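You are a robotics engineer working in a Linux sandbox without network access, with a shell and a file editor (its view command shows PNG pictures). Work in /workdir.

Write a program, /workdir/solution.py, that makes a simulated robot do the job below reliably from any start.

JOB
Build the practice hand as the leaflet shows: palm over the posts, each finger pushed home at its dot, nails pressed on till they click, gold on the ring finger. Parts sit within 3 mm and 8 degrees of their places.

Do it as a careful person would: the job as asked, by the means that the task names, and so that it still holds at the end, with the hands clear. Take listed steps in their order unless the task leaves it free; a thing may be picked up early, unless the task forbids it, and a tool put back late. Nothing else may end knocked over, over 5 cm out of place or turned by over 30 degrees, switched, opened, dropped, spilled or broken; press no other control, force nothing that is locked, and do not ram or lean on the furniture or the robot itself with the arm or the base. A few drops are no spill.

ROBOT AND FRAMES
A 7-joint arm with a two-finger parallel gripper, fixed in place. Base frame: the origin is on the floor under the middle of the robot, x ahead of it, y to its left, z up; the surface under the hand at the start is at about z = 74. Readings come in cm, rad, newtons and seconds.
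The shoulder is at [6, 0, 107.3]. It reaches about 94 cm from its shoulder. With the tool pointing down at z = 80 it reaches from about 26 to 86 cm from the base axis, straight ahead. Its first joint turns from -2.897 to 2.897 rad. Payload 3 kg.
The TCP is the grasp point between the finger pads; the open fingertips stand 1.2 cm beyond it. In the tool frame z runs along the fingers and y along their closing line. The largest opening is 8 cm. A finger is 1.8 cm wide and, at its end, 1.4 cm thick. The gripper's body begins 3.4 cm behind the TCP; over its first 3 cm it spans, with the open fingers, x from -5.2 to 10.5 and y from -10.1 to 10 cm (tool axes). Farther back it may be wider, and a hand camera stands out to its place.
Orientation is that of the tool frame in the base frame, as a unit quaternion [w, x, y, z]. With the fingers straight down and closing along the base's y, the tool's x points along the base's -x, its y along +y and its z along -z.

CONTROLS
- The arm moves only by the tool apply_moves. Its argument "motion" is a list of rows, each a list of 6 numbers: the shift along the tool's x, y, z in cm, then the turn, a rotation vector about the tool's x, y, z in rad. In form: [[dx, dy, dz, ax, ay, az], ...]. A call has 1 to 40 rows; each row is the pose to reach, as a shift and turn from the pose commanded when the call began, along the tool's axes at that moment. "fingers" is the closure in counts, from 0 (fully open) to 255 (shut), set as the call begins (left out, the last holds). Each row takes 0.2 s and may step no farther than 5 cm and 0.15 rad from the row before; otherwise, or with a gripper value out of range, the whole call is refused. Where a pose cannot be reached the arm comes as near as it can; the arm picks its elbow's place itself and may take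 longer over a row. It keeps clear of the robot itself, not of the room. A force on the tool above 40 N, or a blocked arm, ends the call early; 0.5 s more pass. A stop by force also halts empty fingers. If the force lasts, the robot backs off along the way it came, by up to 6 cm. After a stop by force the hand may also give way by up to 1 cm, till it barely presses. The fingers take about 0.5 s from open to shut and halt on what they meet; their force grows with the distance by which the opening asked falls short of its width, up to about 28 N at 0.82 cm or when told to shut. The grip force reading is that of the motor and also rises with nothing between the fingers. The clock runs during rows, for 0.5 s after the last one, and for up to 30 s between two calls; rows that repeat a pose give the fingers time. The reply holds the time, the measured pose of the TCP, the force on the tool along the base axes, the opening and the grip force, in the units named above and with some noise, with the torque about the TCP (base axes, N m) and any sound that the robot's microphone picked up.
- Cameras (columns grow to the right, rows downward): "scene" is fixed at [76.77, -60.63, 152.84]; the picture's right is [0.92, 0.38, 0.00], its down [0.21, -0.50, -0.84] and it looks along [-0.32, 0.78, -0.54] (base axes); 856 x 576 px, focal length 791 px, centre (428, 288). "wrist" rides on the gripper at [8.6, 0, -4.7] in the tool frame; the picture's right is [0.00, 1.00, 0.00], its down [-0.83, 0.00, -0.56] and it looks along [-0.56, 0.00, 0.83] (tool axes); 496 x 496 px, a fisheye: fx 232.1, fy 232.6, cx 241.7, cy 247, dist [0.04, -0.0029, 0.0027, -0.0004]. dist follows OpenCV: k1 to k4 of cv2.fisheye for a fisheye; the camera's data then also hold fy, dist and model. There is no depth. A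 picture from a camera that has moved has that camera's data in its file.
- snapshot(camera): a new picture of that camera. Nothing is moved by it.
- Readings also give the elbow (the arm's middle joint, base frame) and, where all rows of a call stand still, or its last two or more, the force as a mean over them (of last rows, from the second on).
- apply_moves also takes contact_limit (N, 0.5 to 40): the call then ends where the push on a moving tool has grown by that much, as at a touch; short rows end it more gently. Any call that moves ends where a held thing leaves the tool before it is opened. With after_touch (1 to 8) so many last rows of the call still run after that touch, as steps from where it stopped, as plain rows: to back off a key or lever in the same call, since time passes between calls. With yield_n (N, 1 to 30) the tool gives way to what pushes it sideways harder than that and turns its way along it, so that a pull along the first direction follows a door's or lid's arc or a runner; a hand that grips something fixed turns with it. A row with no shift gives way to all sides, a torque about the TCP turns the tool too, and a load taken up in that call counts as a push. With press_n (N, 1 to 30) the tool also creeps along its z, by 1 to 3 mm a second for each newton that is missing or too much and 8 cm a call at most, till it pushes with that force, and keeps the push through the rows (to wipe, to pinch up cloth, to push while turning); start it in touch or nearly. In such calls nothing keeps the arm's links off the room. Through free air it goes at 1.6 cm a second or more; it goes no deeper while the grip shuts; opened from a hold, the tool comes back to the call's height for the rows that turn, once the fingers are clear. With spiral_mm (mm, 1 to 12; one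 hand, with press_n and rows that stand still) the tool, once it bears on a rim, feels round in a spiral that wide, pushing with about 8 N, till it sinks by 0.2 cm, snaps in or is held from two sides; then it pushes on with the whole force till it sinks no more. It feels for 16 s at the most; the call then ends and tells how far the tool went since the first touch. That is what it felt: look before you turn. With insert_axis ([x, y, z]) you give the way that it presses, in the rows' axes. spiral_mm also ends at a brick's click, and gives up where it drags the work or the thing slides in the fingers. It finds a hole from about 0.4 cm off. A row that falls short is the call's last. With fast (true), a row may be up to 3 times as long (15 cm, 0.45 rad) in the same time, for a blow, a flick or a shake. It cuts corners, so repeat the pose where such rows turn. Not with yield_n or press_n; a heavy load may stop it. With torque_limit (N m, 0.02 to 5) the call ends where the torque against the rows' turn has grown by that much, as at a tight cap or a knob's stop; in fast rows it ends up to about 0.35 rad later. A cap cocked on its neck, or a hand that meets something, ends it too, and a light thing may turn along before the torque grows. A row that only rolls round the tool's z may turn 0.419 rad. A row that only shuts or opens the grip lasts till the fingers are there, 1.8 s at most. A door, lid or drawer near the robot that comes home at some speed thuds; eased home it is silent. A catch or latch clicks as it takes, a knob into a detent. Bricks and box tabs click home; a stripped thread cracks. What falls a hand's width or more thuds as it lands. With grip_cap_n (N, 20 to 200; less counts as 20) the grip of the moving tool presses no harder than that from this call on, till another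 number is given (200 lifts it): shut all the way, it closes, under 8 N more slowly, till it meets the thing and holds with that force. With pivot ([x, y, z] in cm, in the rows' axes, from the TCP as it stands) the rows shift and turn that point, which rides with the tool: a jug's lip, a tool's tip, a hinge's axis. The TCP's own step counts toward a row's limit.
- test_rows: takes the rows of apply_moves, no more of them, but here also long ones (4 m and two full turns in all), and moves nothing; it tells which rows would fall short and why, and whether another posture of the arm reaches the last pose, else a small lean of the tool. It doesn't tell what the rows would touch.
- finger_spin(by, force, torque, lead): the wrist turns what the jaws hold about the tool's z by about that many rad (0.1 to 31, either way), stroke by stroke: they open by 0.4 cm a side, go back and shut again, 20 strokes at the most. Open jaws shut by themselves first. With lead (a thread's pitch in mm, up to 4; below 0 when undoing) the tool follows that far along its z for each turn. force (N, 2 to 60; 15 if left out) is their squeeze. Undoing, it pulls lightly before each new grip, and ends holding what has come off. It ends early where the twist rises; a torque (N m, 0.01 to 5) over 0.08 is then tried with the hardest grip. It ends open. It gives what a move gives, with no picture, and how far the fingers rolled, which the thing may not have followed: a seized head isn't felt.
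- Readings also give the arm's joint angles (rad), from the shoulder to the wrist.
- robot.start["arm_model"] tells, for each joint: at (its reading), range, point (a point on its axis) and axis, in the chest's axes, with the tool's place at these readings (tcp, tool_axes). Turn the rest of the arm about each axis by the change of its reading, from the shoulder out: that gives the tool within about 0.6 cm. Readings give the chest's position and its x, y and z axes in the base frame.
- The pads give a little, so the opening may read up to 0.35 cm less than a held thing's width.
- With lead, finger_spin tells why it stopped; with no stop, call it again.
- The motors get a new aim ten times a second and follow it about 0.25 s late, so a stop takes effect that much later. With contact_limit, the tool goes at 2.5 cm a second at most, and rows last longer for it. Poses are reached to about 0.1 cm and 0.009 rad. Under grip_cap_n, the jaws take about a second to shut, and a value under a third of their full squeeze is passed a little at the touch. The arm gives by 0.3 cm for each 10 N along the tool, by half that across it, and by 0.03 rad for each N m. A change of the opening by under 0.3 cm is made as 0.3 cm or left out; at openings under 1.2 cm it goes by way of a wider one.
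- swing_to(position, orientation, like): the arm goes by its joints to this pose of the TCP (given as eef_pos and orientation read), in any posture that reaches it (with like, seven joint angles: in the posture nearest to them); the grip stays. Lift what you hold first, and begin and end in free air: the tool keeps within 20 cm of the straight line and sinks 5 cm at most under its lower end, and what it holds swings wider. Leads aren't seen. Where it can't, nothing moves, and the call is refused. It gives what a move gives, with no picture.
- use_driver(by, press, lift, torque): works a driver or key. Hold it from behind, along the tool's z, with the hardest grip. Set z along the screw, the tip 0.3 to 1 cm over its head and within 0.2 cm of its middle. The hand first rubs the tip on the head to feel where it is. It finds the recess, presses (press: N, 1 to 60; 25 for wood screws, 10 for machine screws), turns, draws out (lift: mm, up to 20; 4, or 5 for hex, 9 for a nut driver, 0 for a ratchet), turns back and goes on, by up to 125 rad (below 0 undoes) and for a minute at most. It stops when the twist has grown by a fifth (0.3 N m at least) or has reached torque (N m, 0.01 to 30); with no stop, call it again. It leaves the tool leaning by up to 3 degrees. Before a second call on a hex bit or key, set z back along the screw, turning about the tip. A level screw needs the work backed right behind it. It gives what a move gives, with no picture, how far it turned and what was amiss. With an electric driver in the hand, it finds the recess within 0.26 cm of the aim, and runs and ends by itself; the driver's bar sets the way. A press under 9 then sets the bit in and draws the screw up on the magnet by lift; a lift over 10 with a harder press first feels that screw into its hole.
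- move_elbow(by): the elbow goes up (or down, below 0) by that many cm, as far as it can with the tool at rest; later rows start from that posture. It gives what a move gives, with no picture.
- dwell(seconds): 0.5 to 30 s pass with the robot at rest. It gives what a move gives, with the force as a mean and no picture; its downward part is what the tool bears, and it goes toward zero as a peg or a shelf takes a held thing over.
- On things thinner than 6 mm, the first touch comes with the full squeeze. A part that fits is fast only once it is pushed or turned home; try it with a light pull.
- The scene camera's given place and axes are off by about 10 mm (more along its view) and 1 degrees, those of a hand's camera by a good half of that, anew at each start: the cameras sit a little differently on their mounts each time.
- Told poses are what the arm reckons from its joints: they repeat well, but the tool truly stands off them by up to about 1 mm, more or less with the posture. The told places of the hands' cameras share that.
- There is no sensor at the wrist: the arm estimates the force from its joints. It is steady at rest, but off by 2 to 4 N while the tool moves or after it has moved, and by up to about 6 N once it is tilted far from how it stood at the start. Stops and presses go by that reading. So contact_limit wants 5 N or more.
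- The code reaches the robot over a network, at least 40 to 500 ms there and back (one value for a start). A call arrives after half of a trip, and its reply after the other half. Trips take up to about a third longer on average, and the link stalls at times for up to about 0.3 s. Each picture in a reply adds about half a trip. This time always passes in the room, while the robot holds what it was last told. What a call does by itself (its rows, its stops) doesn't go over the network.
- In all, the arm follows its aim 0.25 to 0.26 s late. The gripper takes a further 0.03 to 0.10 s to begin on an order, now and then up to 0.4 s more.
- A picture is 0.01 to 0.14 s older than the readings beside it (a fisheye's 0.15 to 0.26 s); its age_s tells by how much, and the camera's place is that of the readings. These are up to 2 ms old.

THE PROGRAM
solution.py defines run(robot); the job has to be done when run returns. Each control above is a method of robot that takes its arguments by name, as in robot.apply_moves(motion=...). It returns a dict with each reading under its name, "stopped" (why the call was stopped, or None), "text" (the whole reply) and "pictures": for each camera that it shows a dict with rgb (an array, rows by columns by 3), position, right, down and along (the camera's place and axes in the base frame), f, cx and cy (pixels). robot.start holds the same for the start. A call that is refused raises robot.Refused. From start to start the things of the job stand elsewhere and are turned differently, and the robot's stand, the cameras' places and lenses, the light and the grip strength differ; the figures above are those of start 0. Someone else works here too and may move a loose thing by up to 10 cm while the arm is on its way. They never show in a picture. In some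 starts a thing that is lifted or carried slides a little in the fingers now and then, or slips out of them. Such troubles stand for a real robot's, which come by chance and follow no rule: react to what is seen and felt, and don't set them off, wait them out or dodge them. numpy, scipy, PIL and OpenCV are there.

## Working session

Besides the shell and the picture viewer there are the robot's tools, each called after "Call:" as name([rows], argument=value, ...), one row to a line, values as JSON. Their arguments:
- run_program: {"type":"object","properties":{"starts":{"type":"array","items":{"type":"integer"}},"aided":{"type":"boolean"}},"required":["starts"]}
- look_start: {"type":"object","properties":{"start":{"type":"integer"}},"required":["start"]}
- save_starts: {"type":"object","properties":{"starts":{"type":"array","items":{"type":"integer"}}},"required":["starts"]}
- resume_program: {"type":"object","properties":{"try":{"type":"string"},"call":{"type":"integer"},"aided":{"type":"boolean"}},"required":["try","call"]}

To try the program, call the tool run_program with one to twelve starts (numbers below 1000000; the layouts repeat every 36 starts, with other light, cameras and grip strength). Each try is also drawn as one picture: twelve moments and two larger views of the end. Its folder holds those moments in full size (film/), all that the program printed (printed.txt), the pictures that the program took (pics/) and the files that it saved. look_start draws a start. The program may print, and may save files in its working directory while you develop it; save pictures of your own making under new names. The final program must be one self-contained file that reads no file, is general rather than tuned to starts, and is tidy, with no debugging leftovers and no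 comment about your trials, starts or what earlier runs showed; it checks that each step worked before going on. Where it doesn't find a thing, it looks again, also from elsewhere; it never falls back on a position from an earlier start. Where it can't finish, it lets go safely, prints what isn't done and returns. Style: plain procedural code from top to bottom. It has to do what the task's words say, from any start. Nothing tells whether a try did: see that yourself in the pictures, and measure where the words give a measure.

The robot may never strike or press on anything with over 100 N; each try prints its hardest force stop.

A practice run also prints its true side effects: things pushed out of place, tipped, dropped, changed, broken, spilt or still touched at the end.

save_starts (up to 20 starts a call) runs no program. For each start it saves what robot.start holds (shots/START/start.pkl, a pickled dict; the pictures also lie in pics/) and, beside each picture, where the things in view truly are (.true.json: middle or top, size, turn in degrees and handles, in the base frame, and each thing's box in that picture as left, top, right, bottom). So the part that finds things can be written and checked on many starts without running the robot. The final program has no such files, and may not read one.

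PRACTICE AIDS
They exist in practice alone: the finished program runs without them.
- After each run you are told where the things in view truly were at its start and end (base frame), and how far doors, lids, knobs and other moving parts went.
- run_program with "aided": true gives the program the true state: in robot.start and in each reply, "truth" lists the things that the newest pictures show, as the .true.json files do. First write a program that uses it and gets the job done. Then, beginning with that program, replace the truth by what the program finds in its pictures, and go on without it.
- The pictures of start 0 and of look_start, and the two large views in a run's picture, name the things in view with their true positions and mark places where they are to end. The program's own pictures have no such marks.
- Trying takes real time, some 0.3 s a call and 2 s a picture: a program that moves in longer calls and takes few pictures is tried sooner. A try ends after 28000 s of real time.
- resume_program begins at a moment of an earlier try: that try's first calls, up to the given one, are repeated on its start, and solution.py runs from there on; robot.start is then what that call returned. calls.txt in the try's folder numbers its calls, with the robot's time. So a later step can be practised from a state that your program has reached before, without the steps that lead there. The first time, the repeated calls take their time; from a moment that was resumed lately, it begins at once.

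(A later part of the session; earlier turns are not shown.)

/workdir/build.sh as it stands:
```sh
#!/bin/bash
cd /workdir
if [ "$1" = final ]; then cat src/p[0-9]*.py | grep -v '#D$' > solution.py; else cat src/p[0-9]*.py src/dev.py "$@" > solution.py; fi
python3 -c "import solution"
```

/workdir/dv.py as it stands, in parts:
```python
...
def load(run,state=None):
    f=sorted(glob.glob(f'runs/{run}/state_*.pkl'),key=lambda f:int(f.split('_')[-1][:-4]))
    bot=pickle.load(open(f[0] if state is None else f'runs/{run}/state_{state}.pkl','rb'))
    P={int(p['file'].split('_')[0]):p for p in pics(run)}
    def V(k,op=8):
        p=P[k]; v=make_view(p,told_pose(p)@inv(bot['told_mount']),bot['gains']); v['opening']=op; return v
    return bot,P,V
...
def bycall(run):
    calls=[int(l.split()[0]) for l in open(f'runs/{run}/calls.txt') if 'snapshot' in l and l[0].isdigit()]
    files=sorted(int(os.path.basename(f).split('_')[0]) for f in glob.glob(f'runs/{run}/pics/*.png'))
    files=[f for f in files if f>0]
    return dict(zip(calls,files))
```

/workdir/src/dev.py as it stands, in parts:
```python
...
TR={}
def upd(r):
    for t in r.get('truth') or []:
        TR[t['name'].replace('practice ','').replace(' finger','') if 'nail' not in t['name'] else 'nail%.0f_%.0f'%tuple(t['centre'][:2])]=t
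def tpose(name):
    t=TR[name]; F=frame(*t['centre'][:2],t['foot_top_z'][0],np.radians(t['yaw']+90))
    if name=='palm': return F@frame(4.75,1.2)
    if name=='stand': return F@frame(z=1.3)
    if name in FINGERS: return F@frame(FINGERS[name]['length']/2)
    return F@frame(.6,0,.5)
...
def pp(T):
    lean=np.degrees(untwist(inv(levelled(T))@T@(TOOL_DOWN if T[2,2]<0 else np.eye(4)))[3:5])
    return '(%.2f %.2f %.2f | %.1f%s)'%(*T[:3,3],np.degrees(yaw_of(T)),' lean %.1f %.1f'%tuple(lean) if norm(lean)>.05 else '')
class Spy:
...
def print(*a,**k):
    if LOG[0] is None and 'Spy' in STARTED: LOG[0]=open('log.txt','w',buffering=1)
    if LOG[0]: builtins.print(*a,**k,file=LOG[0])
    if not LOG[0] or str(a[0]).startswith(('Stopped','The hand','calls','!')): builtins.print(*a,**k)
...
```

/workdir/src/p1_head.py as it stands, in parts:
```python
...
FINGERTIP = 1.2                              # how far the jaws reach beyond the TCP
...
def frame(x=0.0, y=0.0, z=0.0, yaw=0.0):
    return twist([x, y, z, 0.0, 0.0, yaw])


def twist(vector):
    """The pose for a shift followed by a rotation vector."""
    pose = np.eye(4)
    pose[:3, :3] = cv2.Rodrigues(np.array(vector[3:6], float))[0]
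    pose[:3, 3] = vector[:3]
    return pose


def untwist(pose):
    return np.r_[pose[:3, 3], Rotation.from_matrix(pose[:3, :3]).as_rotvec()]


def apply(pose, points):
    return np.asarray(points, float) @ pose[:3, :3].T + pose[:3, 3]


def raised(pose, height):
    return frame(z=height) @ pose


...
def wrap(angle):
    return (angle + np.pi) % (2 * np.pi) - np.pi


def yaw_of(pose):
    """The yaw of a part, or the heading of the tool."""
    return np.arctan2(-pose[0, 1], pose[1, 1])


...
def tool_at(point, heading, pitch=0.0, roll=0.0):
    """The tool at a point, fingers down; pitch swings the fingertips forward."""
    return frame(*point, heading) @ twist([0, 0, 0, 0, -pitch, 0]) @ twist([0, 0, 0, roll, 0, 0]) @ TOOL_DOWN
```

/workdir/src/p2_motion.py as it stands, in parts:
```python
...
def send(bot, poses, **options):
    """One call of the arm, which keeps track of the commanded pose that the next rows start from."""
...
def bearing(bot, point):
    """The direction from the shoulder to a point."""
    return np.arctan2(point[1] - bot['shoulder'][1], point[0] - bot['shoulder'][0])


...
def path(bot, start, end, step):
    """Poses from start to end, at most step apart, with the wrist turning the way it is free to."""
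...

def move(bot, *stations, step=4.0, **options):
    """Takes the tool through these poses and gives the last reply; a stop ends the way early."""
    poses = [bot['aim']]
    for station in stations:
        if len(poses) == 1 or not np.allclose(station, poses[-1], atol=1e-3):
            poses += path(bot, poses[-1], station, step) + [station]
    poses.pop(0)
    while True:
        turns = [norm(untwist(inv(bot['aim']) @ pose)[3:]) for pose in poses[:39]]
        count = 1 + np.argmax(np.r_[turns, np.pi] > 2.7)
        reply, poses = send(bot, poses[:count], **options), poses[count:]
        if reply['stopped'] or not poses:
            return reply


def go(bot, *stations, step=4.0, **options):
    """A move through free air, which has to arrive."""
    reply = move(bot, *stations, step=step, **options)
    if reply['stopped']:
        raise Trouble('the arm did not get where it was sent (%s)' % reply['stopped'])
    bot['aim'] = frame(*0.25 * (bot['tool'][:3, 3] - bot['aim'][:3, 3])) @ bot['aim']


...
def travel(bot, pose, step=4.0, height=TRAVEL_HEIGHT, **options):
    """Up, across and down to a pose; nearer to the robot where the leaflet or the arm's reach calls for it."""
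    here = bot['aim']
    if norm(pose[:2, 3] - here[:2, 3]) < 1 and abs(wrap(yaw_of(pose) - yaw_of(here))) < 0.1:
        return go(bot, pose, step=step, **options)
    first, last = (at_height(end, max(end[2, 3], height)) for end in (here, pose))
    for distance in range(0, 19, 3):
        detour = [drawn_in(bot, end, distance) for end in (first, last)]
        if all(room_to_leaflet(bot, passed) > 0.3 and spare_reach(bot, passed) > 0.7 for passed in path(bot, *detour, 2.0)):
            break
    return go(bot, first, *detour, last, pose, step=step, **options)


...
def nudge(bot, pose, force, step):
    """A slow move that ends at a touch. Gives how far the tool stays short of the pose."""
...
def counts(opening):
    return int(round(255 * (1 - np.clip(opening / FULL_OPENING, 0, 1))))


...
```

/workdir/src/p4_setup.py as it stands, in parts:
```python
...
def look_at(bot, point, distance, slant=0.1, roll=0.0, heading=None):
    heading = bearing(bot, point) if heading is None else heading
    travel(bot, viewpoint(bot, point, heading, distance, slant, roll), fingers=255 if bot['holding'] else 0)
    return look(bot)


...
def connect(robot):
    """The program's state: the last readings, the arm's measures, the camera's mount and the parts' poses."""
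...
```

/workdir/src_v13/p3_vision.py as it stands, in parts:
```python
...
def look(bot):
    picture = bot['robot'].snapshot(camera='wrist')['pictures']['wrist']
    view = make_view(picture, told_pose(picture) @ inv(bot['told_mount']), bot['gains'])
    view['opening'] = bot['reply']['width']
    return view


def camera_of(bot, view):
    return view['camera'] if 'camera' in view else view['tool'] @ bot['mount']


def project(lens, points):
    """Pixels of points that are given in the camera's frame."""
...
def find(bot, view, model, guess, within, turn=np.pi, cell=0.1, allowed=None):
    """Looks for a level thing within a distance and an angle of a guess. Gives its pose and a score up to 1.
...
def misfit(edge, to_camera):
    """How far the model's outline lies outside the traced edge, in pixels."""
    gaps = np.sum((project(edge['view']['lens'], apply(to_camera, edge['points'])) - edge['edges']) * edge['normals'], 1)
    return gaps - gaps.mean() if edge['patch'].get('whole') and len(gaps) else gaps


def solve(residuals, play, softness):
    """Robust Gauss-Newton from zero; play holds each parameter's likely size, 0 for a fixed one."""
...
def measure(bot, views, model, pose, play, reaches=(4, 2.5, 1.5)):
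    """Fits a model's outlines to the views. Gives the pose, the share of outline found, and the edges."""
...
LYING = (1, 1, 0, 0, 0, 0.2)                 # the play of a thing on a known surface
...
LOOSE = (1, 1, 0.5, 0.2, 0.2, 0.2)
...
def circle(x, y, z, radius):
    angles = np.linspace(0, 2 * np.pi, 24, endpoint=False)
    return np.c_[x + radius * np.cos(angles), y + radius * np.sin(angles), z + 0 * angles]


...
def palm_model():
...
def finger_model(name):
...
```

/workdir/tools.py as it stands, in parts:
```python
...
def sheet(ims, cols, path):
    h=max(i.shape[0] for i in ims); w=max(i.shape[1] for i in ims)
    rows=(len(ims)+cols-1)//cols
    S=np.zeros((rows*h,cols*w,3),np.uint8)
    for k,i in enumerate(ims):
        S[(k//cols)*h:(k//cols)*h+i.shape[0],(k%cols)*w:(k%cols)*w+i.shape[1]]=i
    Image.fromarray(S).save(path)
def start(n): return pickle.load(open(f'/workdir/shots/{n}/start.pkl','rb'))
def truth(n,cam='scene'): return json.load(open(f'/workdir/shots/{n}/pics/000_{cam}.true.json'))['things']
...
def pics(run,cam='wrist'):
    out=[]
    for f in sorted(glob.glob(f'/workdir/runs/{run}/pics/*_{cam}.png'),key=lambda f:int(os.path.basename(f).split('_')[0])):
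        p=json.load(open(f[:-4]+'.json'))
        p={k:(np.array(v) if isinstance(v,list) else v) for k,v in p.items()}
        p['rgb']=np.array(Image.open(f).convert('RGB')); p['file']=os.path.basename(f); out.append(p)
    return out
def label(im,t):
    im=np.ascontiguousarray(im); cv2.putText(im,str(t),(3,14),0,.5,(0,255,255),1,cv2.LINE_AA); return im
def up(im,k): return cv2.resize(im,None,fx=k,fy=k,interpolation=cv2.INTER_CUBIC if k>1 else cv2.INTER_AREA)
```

View /workdir/tmp/a.png

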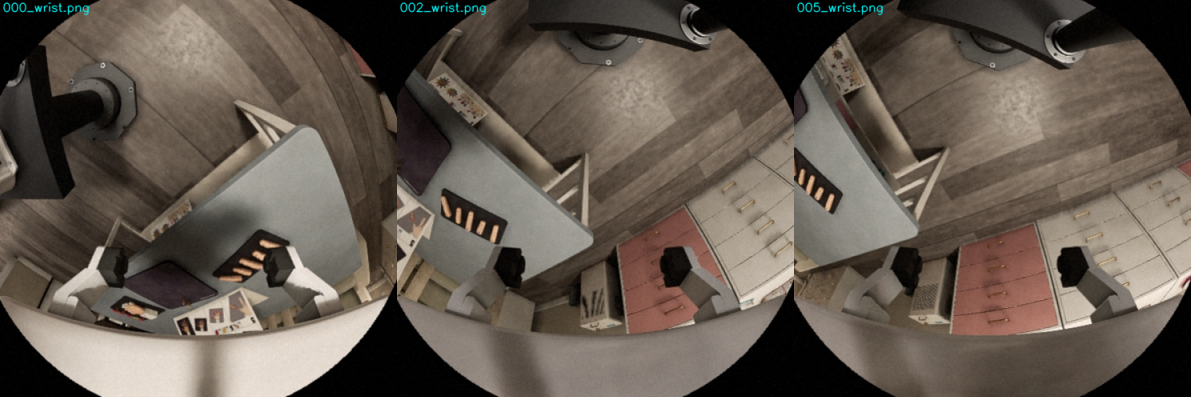

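```bash
cd /workdir && cat > t16.py <<'E'
from tools import *
for run in ['015_start47','015_start37','015_start65','015_start56','015_start36','013_start27','013_start29','013_start24']:
    L=[l.split() for l in open(f'runs/{run}/calls.txt') if l[0].isdigit()]
    d=[float(L[i][1])-float(L[i-1][1]) for i in range(1,len(L)) if L[i][3]=='snapshot']
    P=pics(run)[1:30]
    print(run,'gap %.2f'%np.median(d),'age',np.round(np.percentile([p['age_s'] for p in P],[0,50,100]),2),'f',P[0]['f'],P[0]['fy'],P[0]['cx'],P[0]['cy'],P[0]['dist'])
for n in range(36):
    s=start(n); c=s['pictures']['scene']; p=np.array(c['position']); a=np.array(c['along']); q=p+a*(75.3-p[2])/a[2]
    T={t['name']:t for cam in('scene','wrist') for t in truth(n,cam)}
    st=T.get('practice stand'); e=s['eef_pos']
    print(n,q[:2].round(0),st and st['centre'][:2],'b %.0f %.0f hand %.0f'%(np.degrees(np.arctan2(q[1],q[0]-6)),np.degrees(np.arctan2(st['centre'][1],st['centre'][0]-6)) if st else 0,np.degrees(np.arctan2(e[1],e[0]-6))),end=' | ' if n%2==0 else '\n')
E
python3 t16.py; grep -h "^mount" runs/01[35]_*/{log,printed}.txt 2>/dev/null
```

```text
015_start47 gap 0.10 age [0.21 0.23 0.24] f 232.1 232.6 241.7 247.0 [ 0.04  -0.003  0.003 -0.   ]
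015_start37 gap 0.20 age [0.2  0.21 0.23] f 232.1 232.6 241.7 247.0 [ 0.04  -0.003  0.003 -0.   ]
015_start65 gap 0.00 age [0.17 0.18 0.2 ] f 232.1 232.6 241.7 247.0 [ 0.04  -0.003  0.003 -0.   ]
015_start56 gap 0.20 age [0.19 0.2  0.22] f 232.1 232.6 241.7 247.0 [ 0.04  -0.003  0.003 -0.   ]
015_start36 gap 0.15 age [0.21 0.22 0.23] f 232.1 232.6 241.7 247.0 [ 0.04  -0.003  0.003 -0.   ]
013_start27 gap 0.10 age [0.17 0.18 0.2 ] f 232.1 232.6 241.7 247.0 [ 0.04  -0.003  0.003 -0.   ]
013_start29 gap 0.10 age [0.19 0.21 0.23] f 232.1 232.6 241.7 247.0 [ 0.04  -0.003  0.003 -0.   ]
013_start24 gap 0.10 age [0.16 0.17 0.19] f 232.1 232.6 241.7 247.0 [ 0.04  -0.003  0.003 -0.   ]
0 [31. 50.] [35.7, 43.9] b 64 56 hand 59 | 1 [52. 39.] [53.2, 45.1] b 40 44 hand 48
2 [80.  1.] [76.2, -0.7] b 0 -1 hand 51 | 3 [57. 39.] [51.3, 44.2] b 37 44 hand 14
4 [40. 33.] [38.7, 37.1] b 44 49 hand 14 | 5 [42. 54.] [43.7, 58.3] b 57 57 hand 105
6 [40. 38.] [38.9, 39.8] b 48 50 hand 61 | 7 [48. 45.] [45.5, 43.7] b 47 48 hand 85
8 [46. 41.] [40.8, 45.5] b 46 53 hand 16 | 9 [51. 45.] [56.5, 46.8] b 45 43 hand 14
10 [37. 50.] [40.3, 43.1] b 59 51 hand 14 | 11 [49. 47.] [44.2, 51.3] b 48 53 hand 68
12 [47. 45.] [46.3, 44.5] b 47 48 hand 70 | 13 [27. 51.] [30.0, 51.3] b 68 65 hand 26
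14 [40. 42.] [40.6, 47.9] b 51 54 hand 71 | 15 [35. 45.] [39.7, 43.3] b 57 52 hand 77
16 [56. 49.] [52.3, 52.8] b 44 49 hand 44 | 17 [36. 41.] [38.6, 43.6] b 54 53 hand 15
18 [44. 51.] [45.4, 52.7] b 53 53 hand 71 | 19 [51. 45.] [45.5, 48.1] b 45 51 hand 28
20 [29. 48.] [34.4, 51.9] b 64 61 hand 51 | 21 [35. 55.] [42.8, 55.6] b 62 57 hand 38
22 [36. 48.] [37.8, 44.6] b 58 55 hand 42 | 23 [31. 62.] [33.1, 53.8] b 68 63 hand 79
24 [44. 35.] [42.1, 41.6] b 43 49 hand 61 | 25 [49. 43.] [54.7, 45.2] b 45 43 hand 82
26 [42. 45.] [47.9, 39.4] b 51 43 hand 0 | 27 [56. -2.] [54.5, 5.0] b -2 6 hand 31
28 [44. 35.] [44.3, 43.3] b 43 49 hand 52 | 29 [43. 45.] [58.0, 48.9] b 51 43 hand 96
30 [54. 10.] [59.0, 14.4] b 12 15 hand 23 | 31 [37. 46.] [35.6, 48.0] b 56 58 hand 38
32 [40. 30.] [43.6, 35.7] b 42 44 hand 21 | 33 [67. 10.] [70.6, 13.5] b 10 12 hand 43
34 [31. 47.] [35.6, 49.2] b 62 59 hand 48 | 35 [39. 49.] [42.5, 56.0] b 56 57 hand 65
mount [-0.12  -0.404  0.162 -0.003  0.003  0.01 ] rms [0.32 0.26 0.25 0.25 0.19 0.17 0.5  0.23]
mount [-0.14  -0.846 -0.807  0.001 -0.01   0.009] rms [0.2  0.27 0.32 0.36 0.22 0.52 0.14 0.21]
mount [0.573 0.43  0.029 0.003 0.003 0.012] rms [0.34 0.34 0.3  0.21 0.39 0.14 0.17 0.14]
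mount [ 0.14   0.12   0.983 -0.003  0.006  0.023] rms [0.55 0.26 0.44 0.4  0.14 0.29 0.13 0.15]
mount [ 0.313  0.265  0.254  0.001 -0.003  0.005] rms [0.21 0.46 0.31 0.31 0.26 0.15 0.2  0.42]
mount [ 0.647  0.099 -0.171  0.005  0.011  0.   ] rms [0.2  0.32 0.18 0.19 0.3  0.13 0.12 0.22]
mount [-0.227 -0.667  0.567 -0.007  0.008 -0.007] rms [0.53 0.28 0.2  0.19 0.17 0.29 0.18 0.14]
```

```bash
cd /workdir && cat > src/exp8.py <<'E'
def run(robot):
    robot=Spy(robot); bot=connect(robot)
    bot['stand']=tpose('stand'); palm=tpose('palm'); middle=apply(palm,(-5,0,2.1))
    for turn,distance,slant,roll in [(0,24,10,0),(0,14,10,0),(0,16,10,20),(0,16,10,-20),(60,16,20,0),(0,22,35,0)]:
        vs=[look_at(bot,middle,distance,np.radians(slant),np.radians(roll),bearing(bot,middle)+np.radians(turn))]; t=[robot.start['time']]
        for k in (1,4,8):
            send(bot,[bot['aim']]*k); vs.append(look(bot))
        out=[]
        for v in vs[:-1]:
            g=[np.uint8(np.clip(w['image'].mean(-1),0,255)) for w in (vs[-1],v)]
            p=cv2.goodFeaturesToTrack(g[0][:300],60,.02,8); q,st,_=cv2.calcOpticalFlowPyrLK(g[0],g[1],p,None)
            d=(q-p)[st[:,0]>0,0]
            out.append('px %.2f told %s'%(np.median(norm(d,axis=1)),(untwist(inv(vs[-1]['tool'])@v['tool'])*[1,1,1,57.3,57.3,57.3]).round(2)))
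        print('!',turn,distance,slant,roll,*out,sep=' | ')
E
./build.sh src/exp8.py
```

```text
(no output)
```

Call:
run_program(starts=[47], aided=true)

```text
start 47: the program ran to its end; ended at 44 s after 48 calls; force stops 0; side effects: none; picture: runs/016_start47/film.png
truly, at the start (base frame, cm): practice stand middle [44.2, 51.3, 76.2], turned -45.0 degrees; practice palm middle [62.0, 35.1, 75.9], turned 148.0 degrees; practice ring finger middle [21.6, 82.2, 75.4], turned -44.0 degrees; practice thumb middle [24.7, 78.8, 75.4], turned -51.0 degrees; practice middle finger middle [27.5, 75.8, 75.4], turned -47.0 degrees; practice little finger middle [30.3, 72.8, 75.4], turned -42.0 degrees; practice index finger middle [34.8, 66.0, 75.3], turned -21.0 degrees; practice nail middle [62.6, 21.4, 76.0], turned -53.0 degrees; practice nail middle [65.4, 23.5, 76.0], turned -53.0 degrees; practice nail middle [68.3, 25.7, 76.0], turned -53.0 degrees; practice nail middle [71.1, 27.9, 76.0], turned -53.0 degrees; practice nail middle [74.0, 30.1, 76.0], turned -53.0 degrees; palm board middle [64.3, 31.8, 75.0], turned -53.0 degrees
truly, at the end (base frame, cm): practice stand middle [44.2, 51.3, 76.2], turned -45.0 degrees; practice palm middle [62.0, 35.1, 75.9], turned 148.0 degrees; practice ring finger middle [21.6, 82.2, 75.4], turned -44.0 degrees; practice thumb middle [24.7, 78.8, 75.4], turned -51.0 degrees; practice middle finger middle [27.5, 75.8, 75.4], turned -47.0 degrees; practice little finger middle [30.3, 72.8, 75.4], turned -42.0 degrees; practice index finger middle [34.8, 66.0, 75.3], turned -21.0 degrees; practice nail middle [62.6, 21.4, 76.0], turned -53.0 degrees; practice nail middle [65.4, 23.5,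 76.0], turned -53.0 degrees; practice nail middle [68.3, 25.7, 76.0], turned -53.0 degrees; practice nail middle [71.1, 27.9, 76.0], turned -53.0 degrees; practice nail middle [74.0, 30.1, 76.0], turned -53.0 degrees; palm board middle [64.3, 31.8, 75.0], turned -53.0 degrees; practice hand leaflet middle [58.4, 72.5, 87.3], turned -46.0 degrees
! | 0 | 24 | 10 | 0 | px 1.07 told [-0.01 -0.02  0.06 -0.02  0.07 -0.04] | px 0.70 told [-0. -0. -0.  0. -0.  0.] | px 0.05 told [ 0. -0. -0. -0. -0. -0.]
! | 0 | 14 | 10 | 0 | px 0.92 told [-0.   -0.    0.02 -0.    0.03  0.  ] | px 0.16 told [-0.  0. -0. -0. -0. -0.] | px 0.14 told [ 0. -0.  0. -0.  0.  0.]
! | 0 | 16 | 10 | 20 | px 0.93 told [ 0.   -0.02 -0.01 -0.06 -0.01  0.01] | px 0.19 told [-0.01 -0.   -0.01  0.   -0.   -0.  ] | px 0.09 told [ 0.  0.  0. -0.  0. -0.]
! | 0 | 16 | 10 | -20 | px 0.57 told [-0.   -0.   -0.    0.06 -0.02 -0.01] | px 0.12 told [ 0.  0.  0. -0.  0.  0.] | px 0.10 told [-0. -0. -0. -0. -0.  0.]
! | 60 | 16 | 20 | 0 | px 0.71 told [-0.01  0.   -0.01 -0.01 -0.   -0.06] | px 0.62 told [ 0.  0.  0.  0.  0. -0.] | px 0.27 told [ 0.    0.    0.    0.    0.   -0.01]
! | 0 | 22 | 35 | 0 | px 0.44 told [ 0.    0.   -0.01 -0.01 -0.02  0.08] | px 0.07 told [ 0. -0.  0.  0.  0.  0.] | px 0.10 told [ 0. -0.  0. -0.  0.  0.]
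```

```bash
cd /workdir && ./build.sh && cat > t17.py <<'E'
from dv import *
import sys
run=sys.argv[1]
bot,P,V=load(run); bc=bycall(run); calls=sorted(bc)
TR.clear(); n=int(run.split('start')[1])%36
for c in ('scene','wrist'): upd(dict(truth=truth(n,c)))
model=palm_model(); palm=tpose('palm')
st=sorted(int(f.split('_')[-1][:-4]) for f in glob.glob(f'runs/{run}/state_*.pkl'))
views=[V(bc[c]) for c in calls if c<=st[0]+6]
traced=[]
for i,v in enumerate(views):
    d=norm(camera_of(bot,v)[:3,3]-apply(palm,model['centre']))
    if d>27: continue
    pose,score=find(bot,v,model,palm,2.5,.15)
    if score<.4: continue
    pose,share,edges=measure(bot,[v],model,pose,LOOSE,(6,4,2.5,1.5))
    print(i,'d %.0f'%d,round(share,2),pp(inv(palm)@pose))
    if share>.55: traced.append(edges)
lens0=dict(views[0]['lens'])
def misfits(values):
    mount,pose=bot['told_mount']@twist(values[:6]),palm@twist(values[6:12])
    for edges in traced:
        edges[0]['view']['lens']=dict(lens0,f=lens0['f']*(1+values[12]),fy=lens0['fy']*(1+values[12]),cx=lens0['cx']+values[13],cy=lens0['cy']+values[14],dist=lens0['dist']+np.array([values[15],0,0,0]))
    return [np.concatenate([misfit(e,inv(e['view']['tool']@mount)@pose) for e in edges]) for edges in traced]
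for extra in ([0,0,0,0],[.02,0,0,0],[.02,5,5,0],[.02,5,5,.02]):
    play=[.5]*3+[.012]*3+[2,2,1,.1,.1,.2]+extra
    values=solve(lambda v:np.concatenate(misfits(v)),play,20.)
    values+=solve(lambda m:np.concatenate(misfits(values+m)),play,1.)
    print(values.round(3)); print('   ',np.round([np.median(np.abs(g)) for g in misfits(values)],2), np.sqrt(np.mean(np.minimum(np.concatenate(misfits(values))**2,1))).round(3))
E
python3 t17.py 015_start47; python3 t17.py 015_start65 | tail -8; python3 t17.py 015_start37 | tail -8
```

```text
2 d 21 0.99 (0.19 -0.01 0.03 | -1.0 lean -0.5 -1.1)
3 d 17 0.98 (0.14 0.02 -0.02 | -1.2 lean 0.1 -0.4)
4 d 17 0.98 (0.17 0.05 -0.05 | -0.9 lean -1.3 -0.7)
5 d 16 0.97 (0.13 -0.10 -0.14 | -1.0 lean -0.7 -0.4)
6 d 16 0.98 (0.11 -0.08 -0.15 | -1.2 lean 0.1 -0.5)
7 d 16 0.97 (0.11 -0.02 -0.08 | -1.1 lean -0.5 -1.2)
8 d 17 0.98 (0.13 -0.06 -0.23 | -1.0 lean -0.3 -0.0)
9 d 16 1.0 (0.12 -0.02 -0.15 | -1.1 lean 0.2 -0.5)
10 d 22 0.97 (0.28 -0.09 -0.01 | -1.3 lean -0.9 -0.5)
11 d 16 0.97 (0.13 -0.06 -0.12 | -1.0 lean -0.6 -0.7)
12 d 17 0.99 (0.11 -0.03 -0.09 | -1.1 lean -0.1 -0.5)
13 d 21 0.99 (0.17 -0.07 0.06 | -0.9 lean -0.7 -1.1)
15 d 21 0.99 (0.17 -0.05 0.05 | -1.0 lean -0.5 -1.2)
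19 d 17 0.98 (0.12 -0.02 -0.10 | -1.1 lean -0.3 -0.3)
20 d 17 0.98 (0.15 -0.07 -0.06 | -1.0 lean -1.0 -0.7)
[-0.14  -0.893 -0.797 -0.002 -0.009  0.009  0.119 -0.055 -0.14  -0.012 -0.005 -0.018  0.     0.     0.     0.   ]
    [0.25 0.82 0.73 0.3  0.61 0.42 0.58 0.21 0.31 0.19 0.23 0.22 0.24 0.24 0.16] 0.483
[-0.147 -0.886 -0.878 -0.001 -0.009  0.009  0.121 -0.054 -0.149 -0.012 -0.006 -0.018  0.005  0.     0.     0.   ]
    [0.22 0.84 0.71 0.26 0.58 0.46 0.57 0.22 0.3  0.19 0.21 0.21 0.22 0.24 0.16] 0.483
[-0.192 -0.821 -0.996 -0.031 -0.016  0.009  0.113 -0.049 -0.17  -0.009 -0.003 -0.018  0.01  -2.13   7.853  0.   ]
    [0.21 0.86 0.72 0.25 0.55 0.29 0.5  0.25 0.31 0.16 0.22 0.21 0.21 0.23 0.18] 0.475
[-0.195 -0.868 -0.895 -0.029 -0.014  0.008  0.114 -0.045 -0.163 -0.009 -0.005 -0.018  0.007 -1.771  6.705 -0.007]
    [0.19 0.89 0.73 0.24 0.5  0.18 0.53 0.28 0.24 0.18 0.16 0.21 0.22 0.25 0.19] 0.464
[ 0.274  0.107  1.011 -0.001  0.     0.016  0.025 -0.001 -0.149 -0.003 -0.002 -0.002  0.     0.     0.     0.   ]
    [0.95 0.18 0.34 0.52 0.62 0.36 0.64 0.46 0.14 0.3  0.26 0.13 0.14 0.12 0.37 0.3 ] 0.506
[ 0.27   0.104  0.987 -0.002  0.001  0.016  0.025 -0.001 -0.148 -0.003 -0.002 -0.002  0.001  0.     0.     0.   ]
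    [0.99 0.18 0.36 0.52 0.61 0.36 0.63 0.46 0.14 0.3  0.26 0.13 0.15 0.11 0.39 0.3 ] 0.505
[ 0.306  0.148  0.959 -0.014  0.011  0.016  0.022 -0.004 -0.153 -0.001 -0.002 -0.002  0.002  2.917  3.528  0.   ]
    [0.82 0.23 0.34 0.54 0.64 0.32 0.52 0.55 0.2  0.34 0.29 0.12 0.2  0.14 0.39 0.3 ] 0.503
[ 0.309  0.112  0.959 -0.019  0.011  0.016  0.018 -0.007 -0.159 -0.001 -0.002 -0.003  0.005  3.03   4.126 -0.006]
    [0.9  0.26 0.28 0.47 0.62 0.3  0.56 0.54 0.21 0.29 0.22 0.13 0.23 0.13 0.34 0.29] 0.496
[-0.112 -0.393  0.149 -0.003  0.002  0.011 -0.002  0.061  0.047  0.003 -0.001  0.005  0.     0.     0.     0.   ]
    [0.32 0.22 0.17 0.26 0.24 0.25 0.23 0.2  0.17 0.51 0.22 0.29 0.33 0.17] 0.382
[-0.129 -0.414 -0.023 -0.004  0.003  0.011 -0.003  0.06   0.045  0.004 -0.001  0.005  0.01   0.     0.     0.   ]
    [0.22 0.24 0.16 0.23 0.23 0.24 0.24 0.2  0.21 0.5  0.24 0.36 0.35 0.16] 0.377
[-0.15  -0.457  0.019  0.01  -0.002  0.011 -0.002  0.062  0.043  0.004 -0.     0.005  0.008 -1.537 -3.635  0.   ]
    [0.24 0.22 0.16 0.24 0.23 0.26 0.26 0.2  0.17 0.48 0.23 0.31 0.35 0.16] 0.374
[-0.152 -0.491  0.081  0.008 -0.001  0.011 -0.004  0.061  0.029  0.005  0.     0.004  0.008 -1.296 -3.486 -0.006]
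    [0.3  0.2  0.17 0.3  0.26 0.21 0.24 0.21 0.17 0.45 0.29 0.28 0.36 0.14] 0.364
```

```bash
cd /workdir && cat > t18.py <<'E'
from dv import *
run='015_start47'
bot,P,V=load(run,138); bc=bycall(run); calls=[c for c in sorted(bc) if 138<c<160]; print(calls)
TR.clear()
for c in ('scene','wrist'): upd(dict(truth=truth(11,c)))
T=tpose('little'); m=finger_model('little'); ims=[]
for c in calls[:6]:
    v=V(bc[c],3.0 if c==calls[2] or c==calls[5] else 8)
    im=up(np.uint8(np.clip(v['image'],0,255)),2); cam=inv(camera_of(bot,v))@T
    for p in m['patches']:
        for q in project(v['lens'],apply(cam,p['points'][:24])): cv2.circle(im,tuple(np.int32((q+.5)*2)),1,(0,255,0),-1)
    q=np.int32(project(v['lens'],apply(cam,m['centre']))*2); q=np.clip(q,200,790)
    ims.append(label(im[q[1]-200:q[1]+200,q[0]-200:q[0]+200],c))
    pose,share,_=measure(bot,[v],m,T,LYING,(10,7,4,2)); print(c,round(share,2),pp(inv(T)@pose),pp(v['tool']))
sheet(ims,3,'tmp/a.png')
E
python3 t18.py
```

```text
[140, 142, 144, 147, 149, 151, 154, 156, 158]
140 1.0 (0.04 0.08 0.00 | -1.6) (29.73 79.07 85.23 | 68.0 lean -17.1 -12.0)
142 0.93 (-0.00 0.08 0.00 | -1.8) (33.81 76.60 85.30 | 75.2 lean 16.5 -12.2)
144 0.62 (-0.51 0.12 0.00 | -0.1) (30.03 72.72 78.42 | 46.2 lean -0.2 -0.3)
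147 0.94 (0.01 0.17 0.00 | -1.3) (29.81 79.46 86.17 | 66.5 lean -16.1 -16.8)
149 0.93 (-0.06 0.14 0.00 | -1.7) (33.39 75.62 84.64 | 73.7 lean 17.0 -6.7)
151 0.59 (-0.31 -0.08 0.00 | -2.6) (29.90 72.75 78.62 | 46.9 lean -0.2 0.1)
```

View /workdir/tmp/a.png

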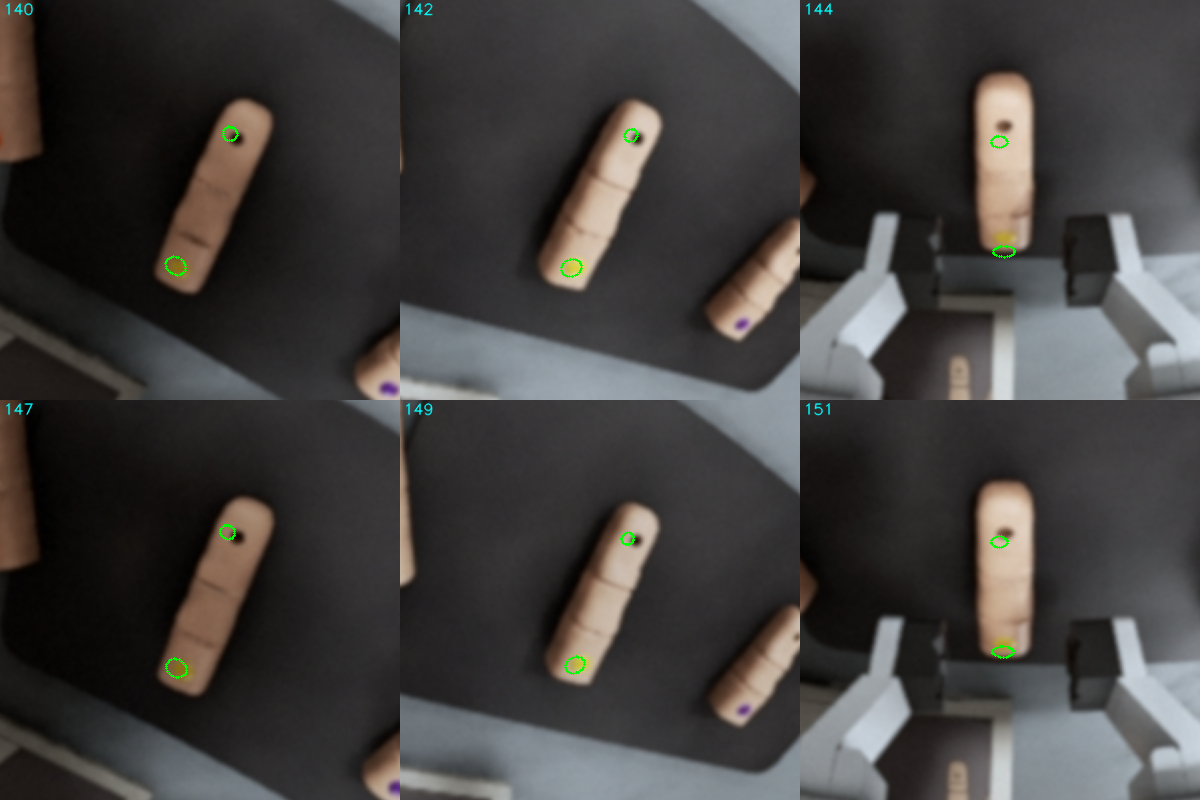

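```bash
cd /workdir && grep -v "feel\|search\|inspect \|loose fit" runs/015_start65/log.txt | cut -c1-125 | awk '/===== the nail of the thumb/,/===== the nail of the index/' ; grep -v "feel\|search\|inspect \|loose fit" runs/015_start65/log.txt | cut -c1-125 | awk '/===== the nail of the ring/,/===== the last/'; grep -h "pin \|nail on" runs/015_start37/log.txt | cut -c1-90; grep -B16 "snap" runs/015_start65/log.txt | sed -n 19,36p | cut -c1-100
```

```text
===== the nail of the thumb finger 237 389.1
   hand 0.76 0.97 (62.22 56.01 75.18 | 52.2) err (0.06 -0.10 -0.12 | -0.8)
   finger thumb 0.99 1.0 (-0.02 -0.01 0.09 | -0.4)
   inspected red nail 1 1.0 (77.29 19.68 76.04 | 40.8) err (-0.06 0.03 0.04 | -0.2)
   plan red nail 1 cost 0.0 turn 0 (-0.20 0.00 1.03 | -0.0) 0
   confirm red nail 1 0.88 (-0.14 -0.06 0.00 | -0.2)
   gripped red nail 1 1.25 (0.00 0.02 0.01 | 0.0)
   hole 1.0 (0.05 -0.09 0.00 | 0.0)
   pin 0 0 (0.02 0.05 0.17 | 0.2 lean -0.1 -0.1)
   hand 0.61 0.92 (62.23 56.01 75.22 | 52.4) err (0.07 -0.11 -0.08 | -0.6)
   nail on red nail 1 0.87 0.82 (0.03 0.09 0.14 | -1.0)
      #286 {} [63.98, 43.26, 78.14] F [-0.3, -2.0, 18.1] w 0.0 None snap
   hand 0.62 0.8 (62.23 56.03 75.24 | 52.4) err (0.09 -0.10 -0.06 | -0.6)
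   nail on red nail 1 0.85 0.67 (-0.02 0.19 0.07 | -3.0)
   confirm red nail 1 0.57 (-0.06 -0.02 0.00 | -0.0)
   gripped red nail 1 1.62 (-0.04 -0.01 0.03 | -0.1 lean -0.1 0.1)
Trying again: the jaws did not get the red nail 1
   hand 0.63 0.58 (62.20 56.07 75.21 | 52.5) err (0.10 -0.05 -0.09 | -0.5)
   nail on red nail 1 0.83 0.67 (-0.11 0.12 -0.03 | -2.4)
===== the nail of the index finger 303 475.0
===== the nail of the ring finger 412 622.1
   hand 0.84 0.9 (62.17 56.00 75.22 | 52.3) err (-0.05 -0.13 -0.08 | -0.7)
   finger ring 0.7 0.97 (-0.05 -0.02 0.03 | 1.0)
   inspected gold nail 0.82 (85.50 26.81 75.86 | 40.7) err (0.04 -0.02 -0.14 | -0.3)
   plan gold nail cost 5.0 turn -5 (-0.28 0.00 1.17 | 180.0 lean 0.0 24.0) 0
   confirm gold nail 0.9 (-0.02 0.11 0.00 | 0.7)
   gripped gold nail 1.3 (-0.00 -0.06 -0.03 | 0.1 lean -0.2 0.1)
   hole 1.0 (0.06 0.14 0.00 | -0.0)
   pin 0 0 (0.06 -0.04 0.16 | -0.4 lean 0.1 -0.2)
   hand 0.61 0.97 (62.14 55.94 75.25 | 52.3) err (-0.12 -0.14 -0.05 | -0.7)
   nail on gold nail 0.73 0.98 (0.04 -0.12 0.28 | 1.1)
      #464 {} [49.88, 43.28, 78.1] F [-1.9, -2.6, 24.6] w 0.0 None snap
   hand 0.65 0.97 (62.16 55.93 75.23 | 52.3) err (-0.11 -0.16 -0.07 | -0.7)
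   nail on gold nail 0.72 0.97 (0.02 -0.09 0.12 | 1.6)
===== the nail of the little finger 470 710.0
   hand 0.86 0.81 (62.08 56.01 75.24 | 52.5) err (-0.10 -0.05 -0.06 | -0.5)
   finger little 0.63 0.88 (0.01 -0.06 -0.03 | -1.8)
   inspected red nail 4 0.98 (88.05 29.18 76.04 | 44.2) err (-0.15 -0.05 0.04 | -0.8)
   plan red nail 4 cost 8.0 turn -10 (-0.33 0.00 1.14 | 180.0 lean 0.0 39.0) 0
   confirm red nail 4 1.0 (0.26 0.11 0.00 | 0.6)
   gripped red nail 4 1.33 (-0.01 -0.00 -0.04 | 0.0 lean -0.1 0.2)
   hole 0.0 (-0.00 -0.00 0.00 | 0.0)
   hand 0.33 0.86 (62.21 55.95 75.15 | 52.3) err (-0.07 -0.19 -0.15 | -0.7)
   finger little 0.84 0.9 (-0.06 -0.02 0.02 | -1.7)
   hole 0.0 (0.00 0.00 0.00 | 0.0)
   hand 0.31 0.9 (62.11 56.00 75.29 | 52.6) err (-0.09 -0.08 -0.01 | -0.4)
   finger little 0.89 0.9 (0.01 -0.05 0.04 | -2.0)
   pin 0 0 (0.02 0.02 0.60 | 0.0 lean 0.0 -0.2)
   pin 0.17 0.0 (0.23 -0.02 0.66 | -0.0 lean 0.0 -0.1)
   pin 0.09 0.15 (0.06 0.19 0.63 | -0.0 lean 0.0 -0.1)
   pin -0.08 0.15 (-0.07 0.19 0.24 | -0.0 lean 0.0 -0.1)
   hand 0.67 0.98 (62.18 55.94 75.26 | 51.8) err (-0.18 -0.01 -0.04 | -0.2)
   nail on red nail 4 0.89 0.88 (0.03 0.01 0.23 | -8.2)
   confirm red nail 4 0.71 (-0.11 -0.03 0.00 | -0.1)
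   gripped red nail 4 1.25 (-0.01 -0.01 -0.01 | -0.1 lean -0.1 -0.0)
   hand 0.67 0.96 (62.19 55.94 75.21 | 51.8) err (-0.17 -0.02 -0.09 | -0.2)
   nail on red nail 4 0.87 0.92 (0.00 0.03 0.17 | -0.6)
      #562 {} [48.98, 47.76, 78.03] F [-2.8, -2.1, 16.0] w 0.0 None snap
   hand 0.67 0.9 (62.27 55.89 75.24 | 51.3) err (-0.16 -0.12 -0.06 | -0.7)
   nail on red nail 4 0.87 0.92 (0.03 -0.06 0.07 | -0.2)
===== the last check of the thumb finger 568 863.6
   pin 0 0 (0.03 -0.05 0.13 | -0.1 lean -0.0 -0.3)
   nail on red nail 1 0.86 0.98 (0.02 -0.03 0.18 | -0.3)
   nail on red nail 1 0.88 0.94 (-0.03 0.01 0.05 | -0.5)
   pin 0 0 (0.07 -0.01 0.12 | -0.1 lean 0.1 -0.3)
   nail on red nail 2 0.86 0.94 (0.06 0.02 0.15 | 0.2)
   nail on red nail 2 0.86 0.96 (-0.00 0.02 0.03 | 0.0)
   pin 0 0 (0.08 0.01 0.18 | -0.0 lean 0.1 -0.1)
   nail on red nail 3 0.84 0.98 (0.05 0.01 0.28 | 0.4)
   nail on red nail 3 0.87 0.98 (-0.01 0.01 0.15 | 0.3)
   pin 0 0 (0.00 0.06 0.12 | 0.1 lean 0.4 -0.2)
   nail on gold nail 0.66 0.93 (-0.09 0.04 0.16 | -0.2)
   nail on gold nail 0.65 0.91 (-0.04 -0.01 0.04 | -0.0)
   pin 0 0 (0.05 0.09 0.06 | -0.0 lean 0.4 -0.2)
   nail on red nail 4 0.84 0.99 (0.02 0.06 0.15 | -1.2)
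   nail on red nail 4 0.81 0.97 (-0.03 0.02 0.03 | -0.8)
   nail on red nail 1 0.86 0.99 (-0.03 -0.01 -0.00 | -1.0)
   nail on red nail 2 0.88 0.96 (-0.01 -0.08 0.05 | 0.9)
   nail on red nail 3 0.87 0.99 (-0.03 -0.10 0.16 | 1.7)
   nail on gold nail 0.7 0.97 (-0.06 -0.14 0.08 | 0.9)
   nail on red nail 4 0.79 0.97 (-0.01 0.03 0.02 | -0.6)
   hand 0.8 0.99 (62.26 55.95 75.24 | 52.1) err (0.04 -0.17 -0.06 | -0.9)
   nail on red nail 2 0.86 0.81 (0.08 0.01 0.25 | -0.2)
      feel [0.03 0.01 2.01] [ 0.1 -0.2  0.7] [0. 0.]
      feel [ 0.02 -0.    1.92] [0.1 0.4 1. ] [0. 0.]
      feel [0.02 0.03 1.83] [0.  0.9 1.1] [0. 0.]
      feel [ 0.03 -0.    1.75] [-0.1  0.5  1.2] [0. 0.]
      feel [ 0.03 -0.    1.73] [-0.3  0.3  3.4] [0. 0.]
      feel [0.04 0.01 1.66] [-0.5 -0.1  5.7] [0. 0.]
      feel [0.04 0.02 1.58] [-0.8 -0.3  6.5] [-0.04 -0.01]
      feel [-0.01  0.04  1.57] [ 0.6 -0.3  7.2] [-0.07 -0.02]
      feel [-0.01  0.04  1.54] [0.2 0.  8.6] [-0.06 -0.05]
      feel [0.01 0.03 1.53] [-0.6 -0.4 10.8] [-0.06 -0.07]
      feel [0.04 0.03 1.51] [-1.1 -1.7 12.6] [-0.07 -0.09]
      feel [0.03 0.02 1.5 ] [-0.4 -0.6 14.1] [-0.11 -0.13]
      feel [0.04 0.02 1.48] [-0.6 -0.8 16. ] [-0.14 -0.15]
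      feel [0.04 0.02 1.46] [-0.1  0.1 17. ] [-0.18 -0.17]
      #352 {} [56.7, 39.69, 78.12] F [-2.8, -2.7, 20.0] w 0.0 None snap
--
```

```bash
cd /workdir && cat > t15.py <<'E'
from dv import *
run='015_start56'
bot,P,V=load(run); bc=bycall(run)
ks=[c for c in bc if 58<c<84]; print(ks)
ims=[label(P[bc[c]]['rgb'].copy(),c) for c in [ks[0],ks[2]]+ks[-4:]]
sheet([up(i,0.8) for i in ims],3,'tmp/a.png')
E
python3 t15.py; sed -n 64,72p runs/015_start56/calls.txt
```

```text
[60, 62, 64, 72, 74, 76, 78, 80]
64 113.7 s snapshot
65 114.9 s apply_moves
66 117.0 s apply_moves
67 118.3 s apply_moves
68 120.0 s apply_moves
69 121.3 s apply_moves
70 122.6 s apply_moves
71 126.1 s apply_moves
72 126.3 s snapshot
```

View /workdir/tmp/a.png

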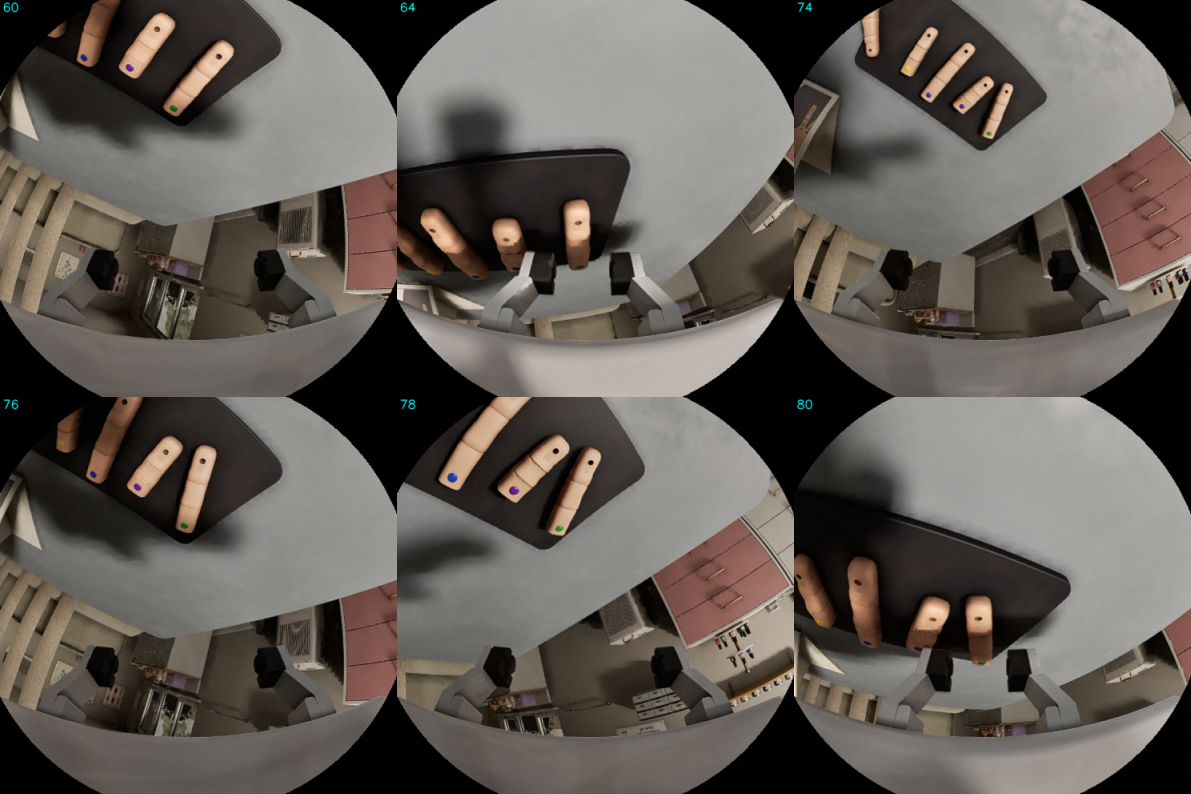

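```bash
cd /workdir && python3 - <<'E'
def sub(path,old,new):
    s=open(path).read(); assert s.count(old)==1,(path,old,s.count(old)); open(path,'w').write(s.replace(old,new))
P='src/p2_motion.py'
sub(P,'''def move(bot, *stations, step=4.0, **options):
    """Takes the tool through these poses and gives the last reply; a stop ends the way early."""
''','''def move(bot, *stations, step=4.0, settle=0, **options):
    """Takes the tool through these poses, rests for some rows, and gives the last reply; a stop ends the way early."""
''')
sub(P,'''    poses.pop(0)
''','''    poses = poses[1:] + poses[-1:] * settle
''')
sub(P,'''        return go(bot, pose, step=step, **options)
''','''        return go(bot, pose, step=min(step, 1.5), settle=3, **options)
''')
sub(P,'''    return go(bot, first, *detour, last, pose, step=step, **options)
''','''    stations = [first, *detour, last, pose]
    before = [station for station in [here] + stations if not np.allclose(station, pose, atol=1e-3)][-1]
    braking = path(bot, before, pose, 0.8)[-2:]
    return go(bot, *[station for station in stations if not np.allclose(station, pose, atol=1e-3)], *braking,
              step=step, settle=3, **options)
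''')
E
cat > src/exp8.py <<'E'
def roll_it(bot,F,w,side,s,opening=4.0,rise=1.0):
    # F: level frame under the finger's middle, x along it; side=+1 rolls it towards +y
    def jaw(y,z): return F@tool_at((0,side*(y+opening/2),z+FINGERTIP),0)
    r=np.hypot(w,s); a0=np.arctan2(s,w)
    travel(bot,jaw(-w/2-.35,3),fingers=counts(opening))
    print('down',nudge(bot,jaw(-w/2-.35,s),8,.3))
    arc=[jaw(w/2-r*np.cos(a),s+rise*(r*np.sin(a)-s)) for a in np.linspace(a0,np.radians(110),7)]
    r=move(bot,*arc,step=.2,contact_limit=10); print(r['stopped'],r['force'])
    go(bot,raised(bot['aim'],3))
def run(robot):
    robot=Spy(robot); bot=connect(robot); bot['stand']=tpose('stand')
    def mid(name):
        t=TR[name]; print('!',name,t['centre'],t['yaw'],t['size'],t['foot_top_z'])
        return frame(*t['centre'][:2],74.6,np.radians(t['yaw']+90))
    def see(name):
        look_at(bot,TR[name]['centre'],12,.3); return mid(name)
    F=see('index')
    for k,(side,s,w) in enumerate([(1,1.0,1.6),(-1,1.1,1.45),(1,1.0,1.6),(-1,1.1,1.45)]):
        F=F if abs(wrap(yaw_of(F)-.8))<1.5 else F@frame(yaw=np.pi)
        roll_it(bot,F,w,-side if 0 else side,s,3.4); F=see('index')
E
./build.sh src/exp8.py
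```

```text
(no output)
```

Call:
run_program(starts=[0], aided=true)

```text
start 0: the program ran to its end; ended at 66 s after 26 calls; force stops 0; side effects: none; picture: runs/017_start0/film.png
truly, at the start (base frame, cm): practice stand middle [35.7, 43.9, 76.2], turned -52.0 degrees; practice palm middle [51.4, 21.8, 75.9], turned 162.0 degrees; practice ring finger middle [11.5, 71.2, 75.4], turned -40.0 degrees; practice thumb middle [14.8, 68.1, 75.4], turned -47.0 degrees; practice middle finger middle [17.9, 65.3, 75.4], turned -43.0 degrees; practice little finger middle [20.9, 62.5, 75.4], turned -38.0 degrees; practice index finger middle [24.3, 59.4, 75.4], turned -45.0 degrees; practice nail middle [56.8, 10.0, 76.0], turned -32.0 degrees; practice nail middle [58.7, 13.1, 76.0], turned -32.0 degrees; practice nail middle [60.6, 16.1, 76.0], turned -32.0 degrees; practice nail middle [62.5, 19.2, 76.0], turned -32.0 degrees; practice nail middle [64.5, 22.2, 76.0], turned -32.0 degrees; palm board middle [54.8, 20.4, 75.0], turned -32.0 degrees; finger board middle [17.9, 65.3, 74.3], turned -43.0 degrees
truly, at the end (base frame, cm): practice stand middle [35.7, 43.9, 76.2], turned -52.0 degrees; practice palm middle [51.4, 21.8, 75.9], turned 162.0 degrees; practice ring finger middle [11.5, 71.2, 75.4], turned -40.0 degrees; practice thumb middle [14.8, 68.1, 75.4], turned -47.0 degrees; practice middle finger middle [17.9, 65.3, 75.4], turned -43.0 degrees; practice little finger middle [20.7, 62.7, 75.4], turned -40.0 degrees; practice index finger middle [24.6, 59.2, 75.4], turned -45.0 degrees; practice nail middle [56.8, 10.0, 76.0], turned -32.0 degrees; practice nail middle [58.7, 13.1, 76.0], turned -32.0 degrees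; practice nail middle [60.6, 16.1, 76.0], turned -32.0 degrees; practice nail middle [62.5, 19.2, 76.0], turned -32.0 degrees; practice nail middle [64.5, 22.2, 76.0], turned -32.0 degrees; finger board middle [17.9, 65.3, 74.3], turned -43.0 degrees; practice hand leaflet middle [53.2, 67.6, 87.3], turned -37.0 degrees
! index [24.3, 59.4, 75.4] -45.0 [1.7, 7.0, 1.6] [74.6, 76.2]
! index [24.2, 59.6, 75.4] -43.0 [1.7, 7.0, 1.6] [74.6, 76.2]
! index [24.5, 59.3, 75.4] -45.0 [1.7, 7.0, 1.6] [74.6, 76.2]
! index [24.3, 59.4, 75.4] -43.0 [1.7, 7.0, 1.6] [74.6, 76.2]
! index [24.6, 59.2, 75.4] -45.0 [1.7, 7.0, 1.6] [74.6, 76.2]
```

```bash
cd /workdir && cat > show.py <<'E'
import sys
from tools import *
run=sys.argv[1]; a=int(sys.argv[2]); b=int(sys.argv[3]); crop=int(sys.argv[4]) if len(sys.argv)>4 else 0
P=pics(run)[a:b]; cols=int(sys.argv[5]) if len(sys.argv)>5 else 4
cy=int(sys.argv[6]) if len(sys.argv)>6 else 170
ims=[p['rgb'][max(cy-crop,0):max(cy-crop,0)+2*crop,242-crop:242+crop] if crop else p['rgb'] for p in P]
sheet([label(up(i.copy(),1200/cols/i.shape[1]),p['file'][:3]) for i,p in zip(ims,P)],cols,'tmp/a.png')
E
r=$(ls runs | tail -1); cat runs/$r/log.txt | cut -c1-150; python3 show.py $r 1 9 110 5
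```

```text
! index [24.3, 59.4, 75.4] -45.0 [1.7, 7.0, 1.6] [74.6, 76.2]
down 0.009775374935159608
None [-0.7, -0.4, 1.6]
! index [24.2, 59.6, 75.4] -43.0 [1.7, 7.0, 1.6] [74.6, 76.2]
down 0.020172555283065954
None [-0.7, -0.7, -0.2]
! index [24.5, 59.3, 75.4] -45.0 [1.7, 7.0, 1.6] [74.6, 76.2]
down 0.010072685226584105
None [-0.3, 0.1, 0.6]
! index [24.3, 59.4, 75.4] -43.0 [1.7, 7.0, 1.6] [74.6, 76.2]
down 0.00019784055028352251
None [0.9, 0.7, 0.3]
! index [24.6, 59.2, 75.4] -45.0 [1.7, 7.0, 1.6] [74.6, 76.2]
```

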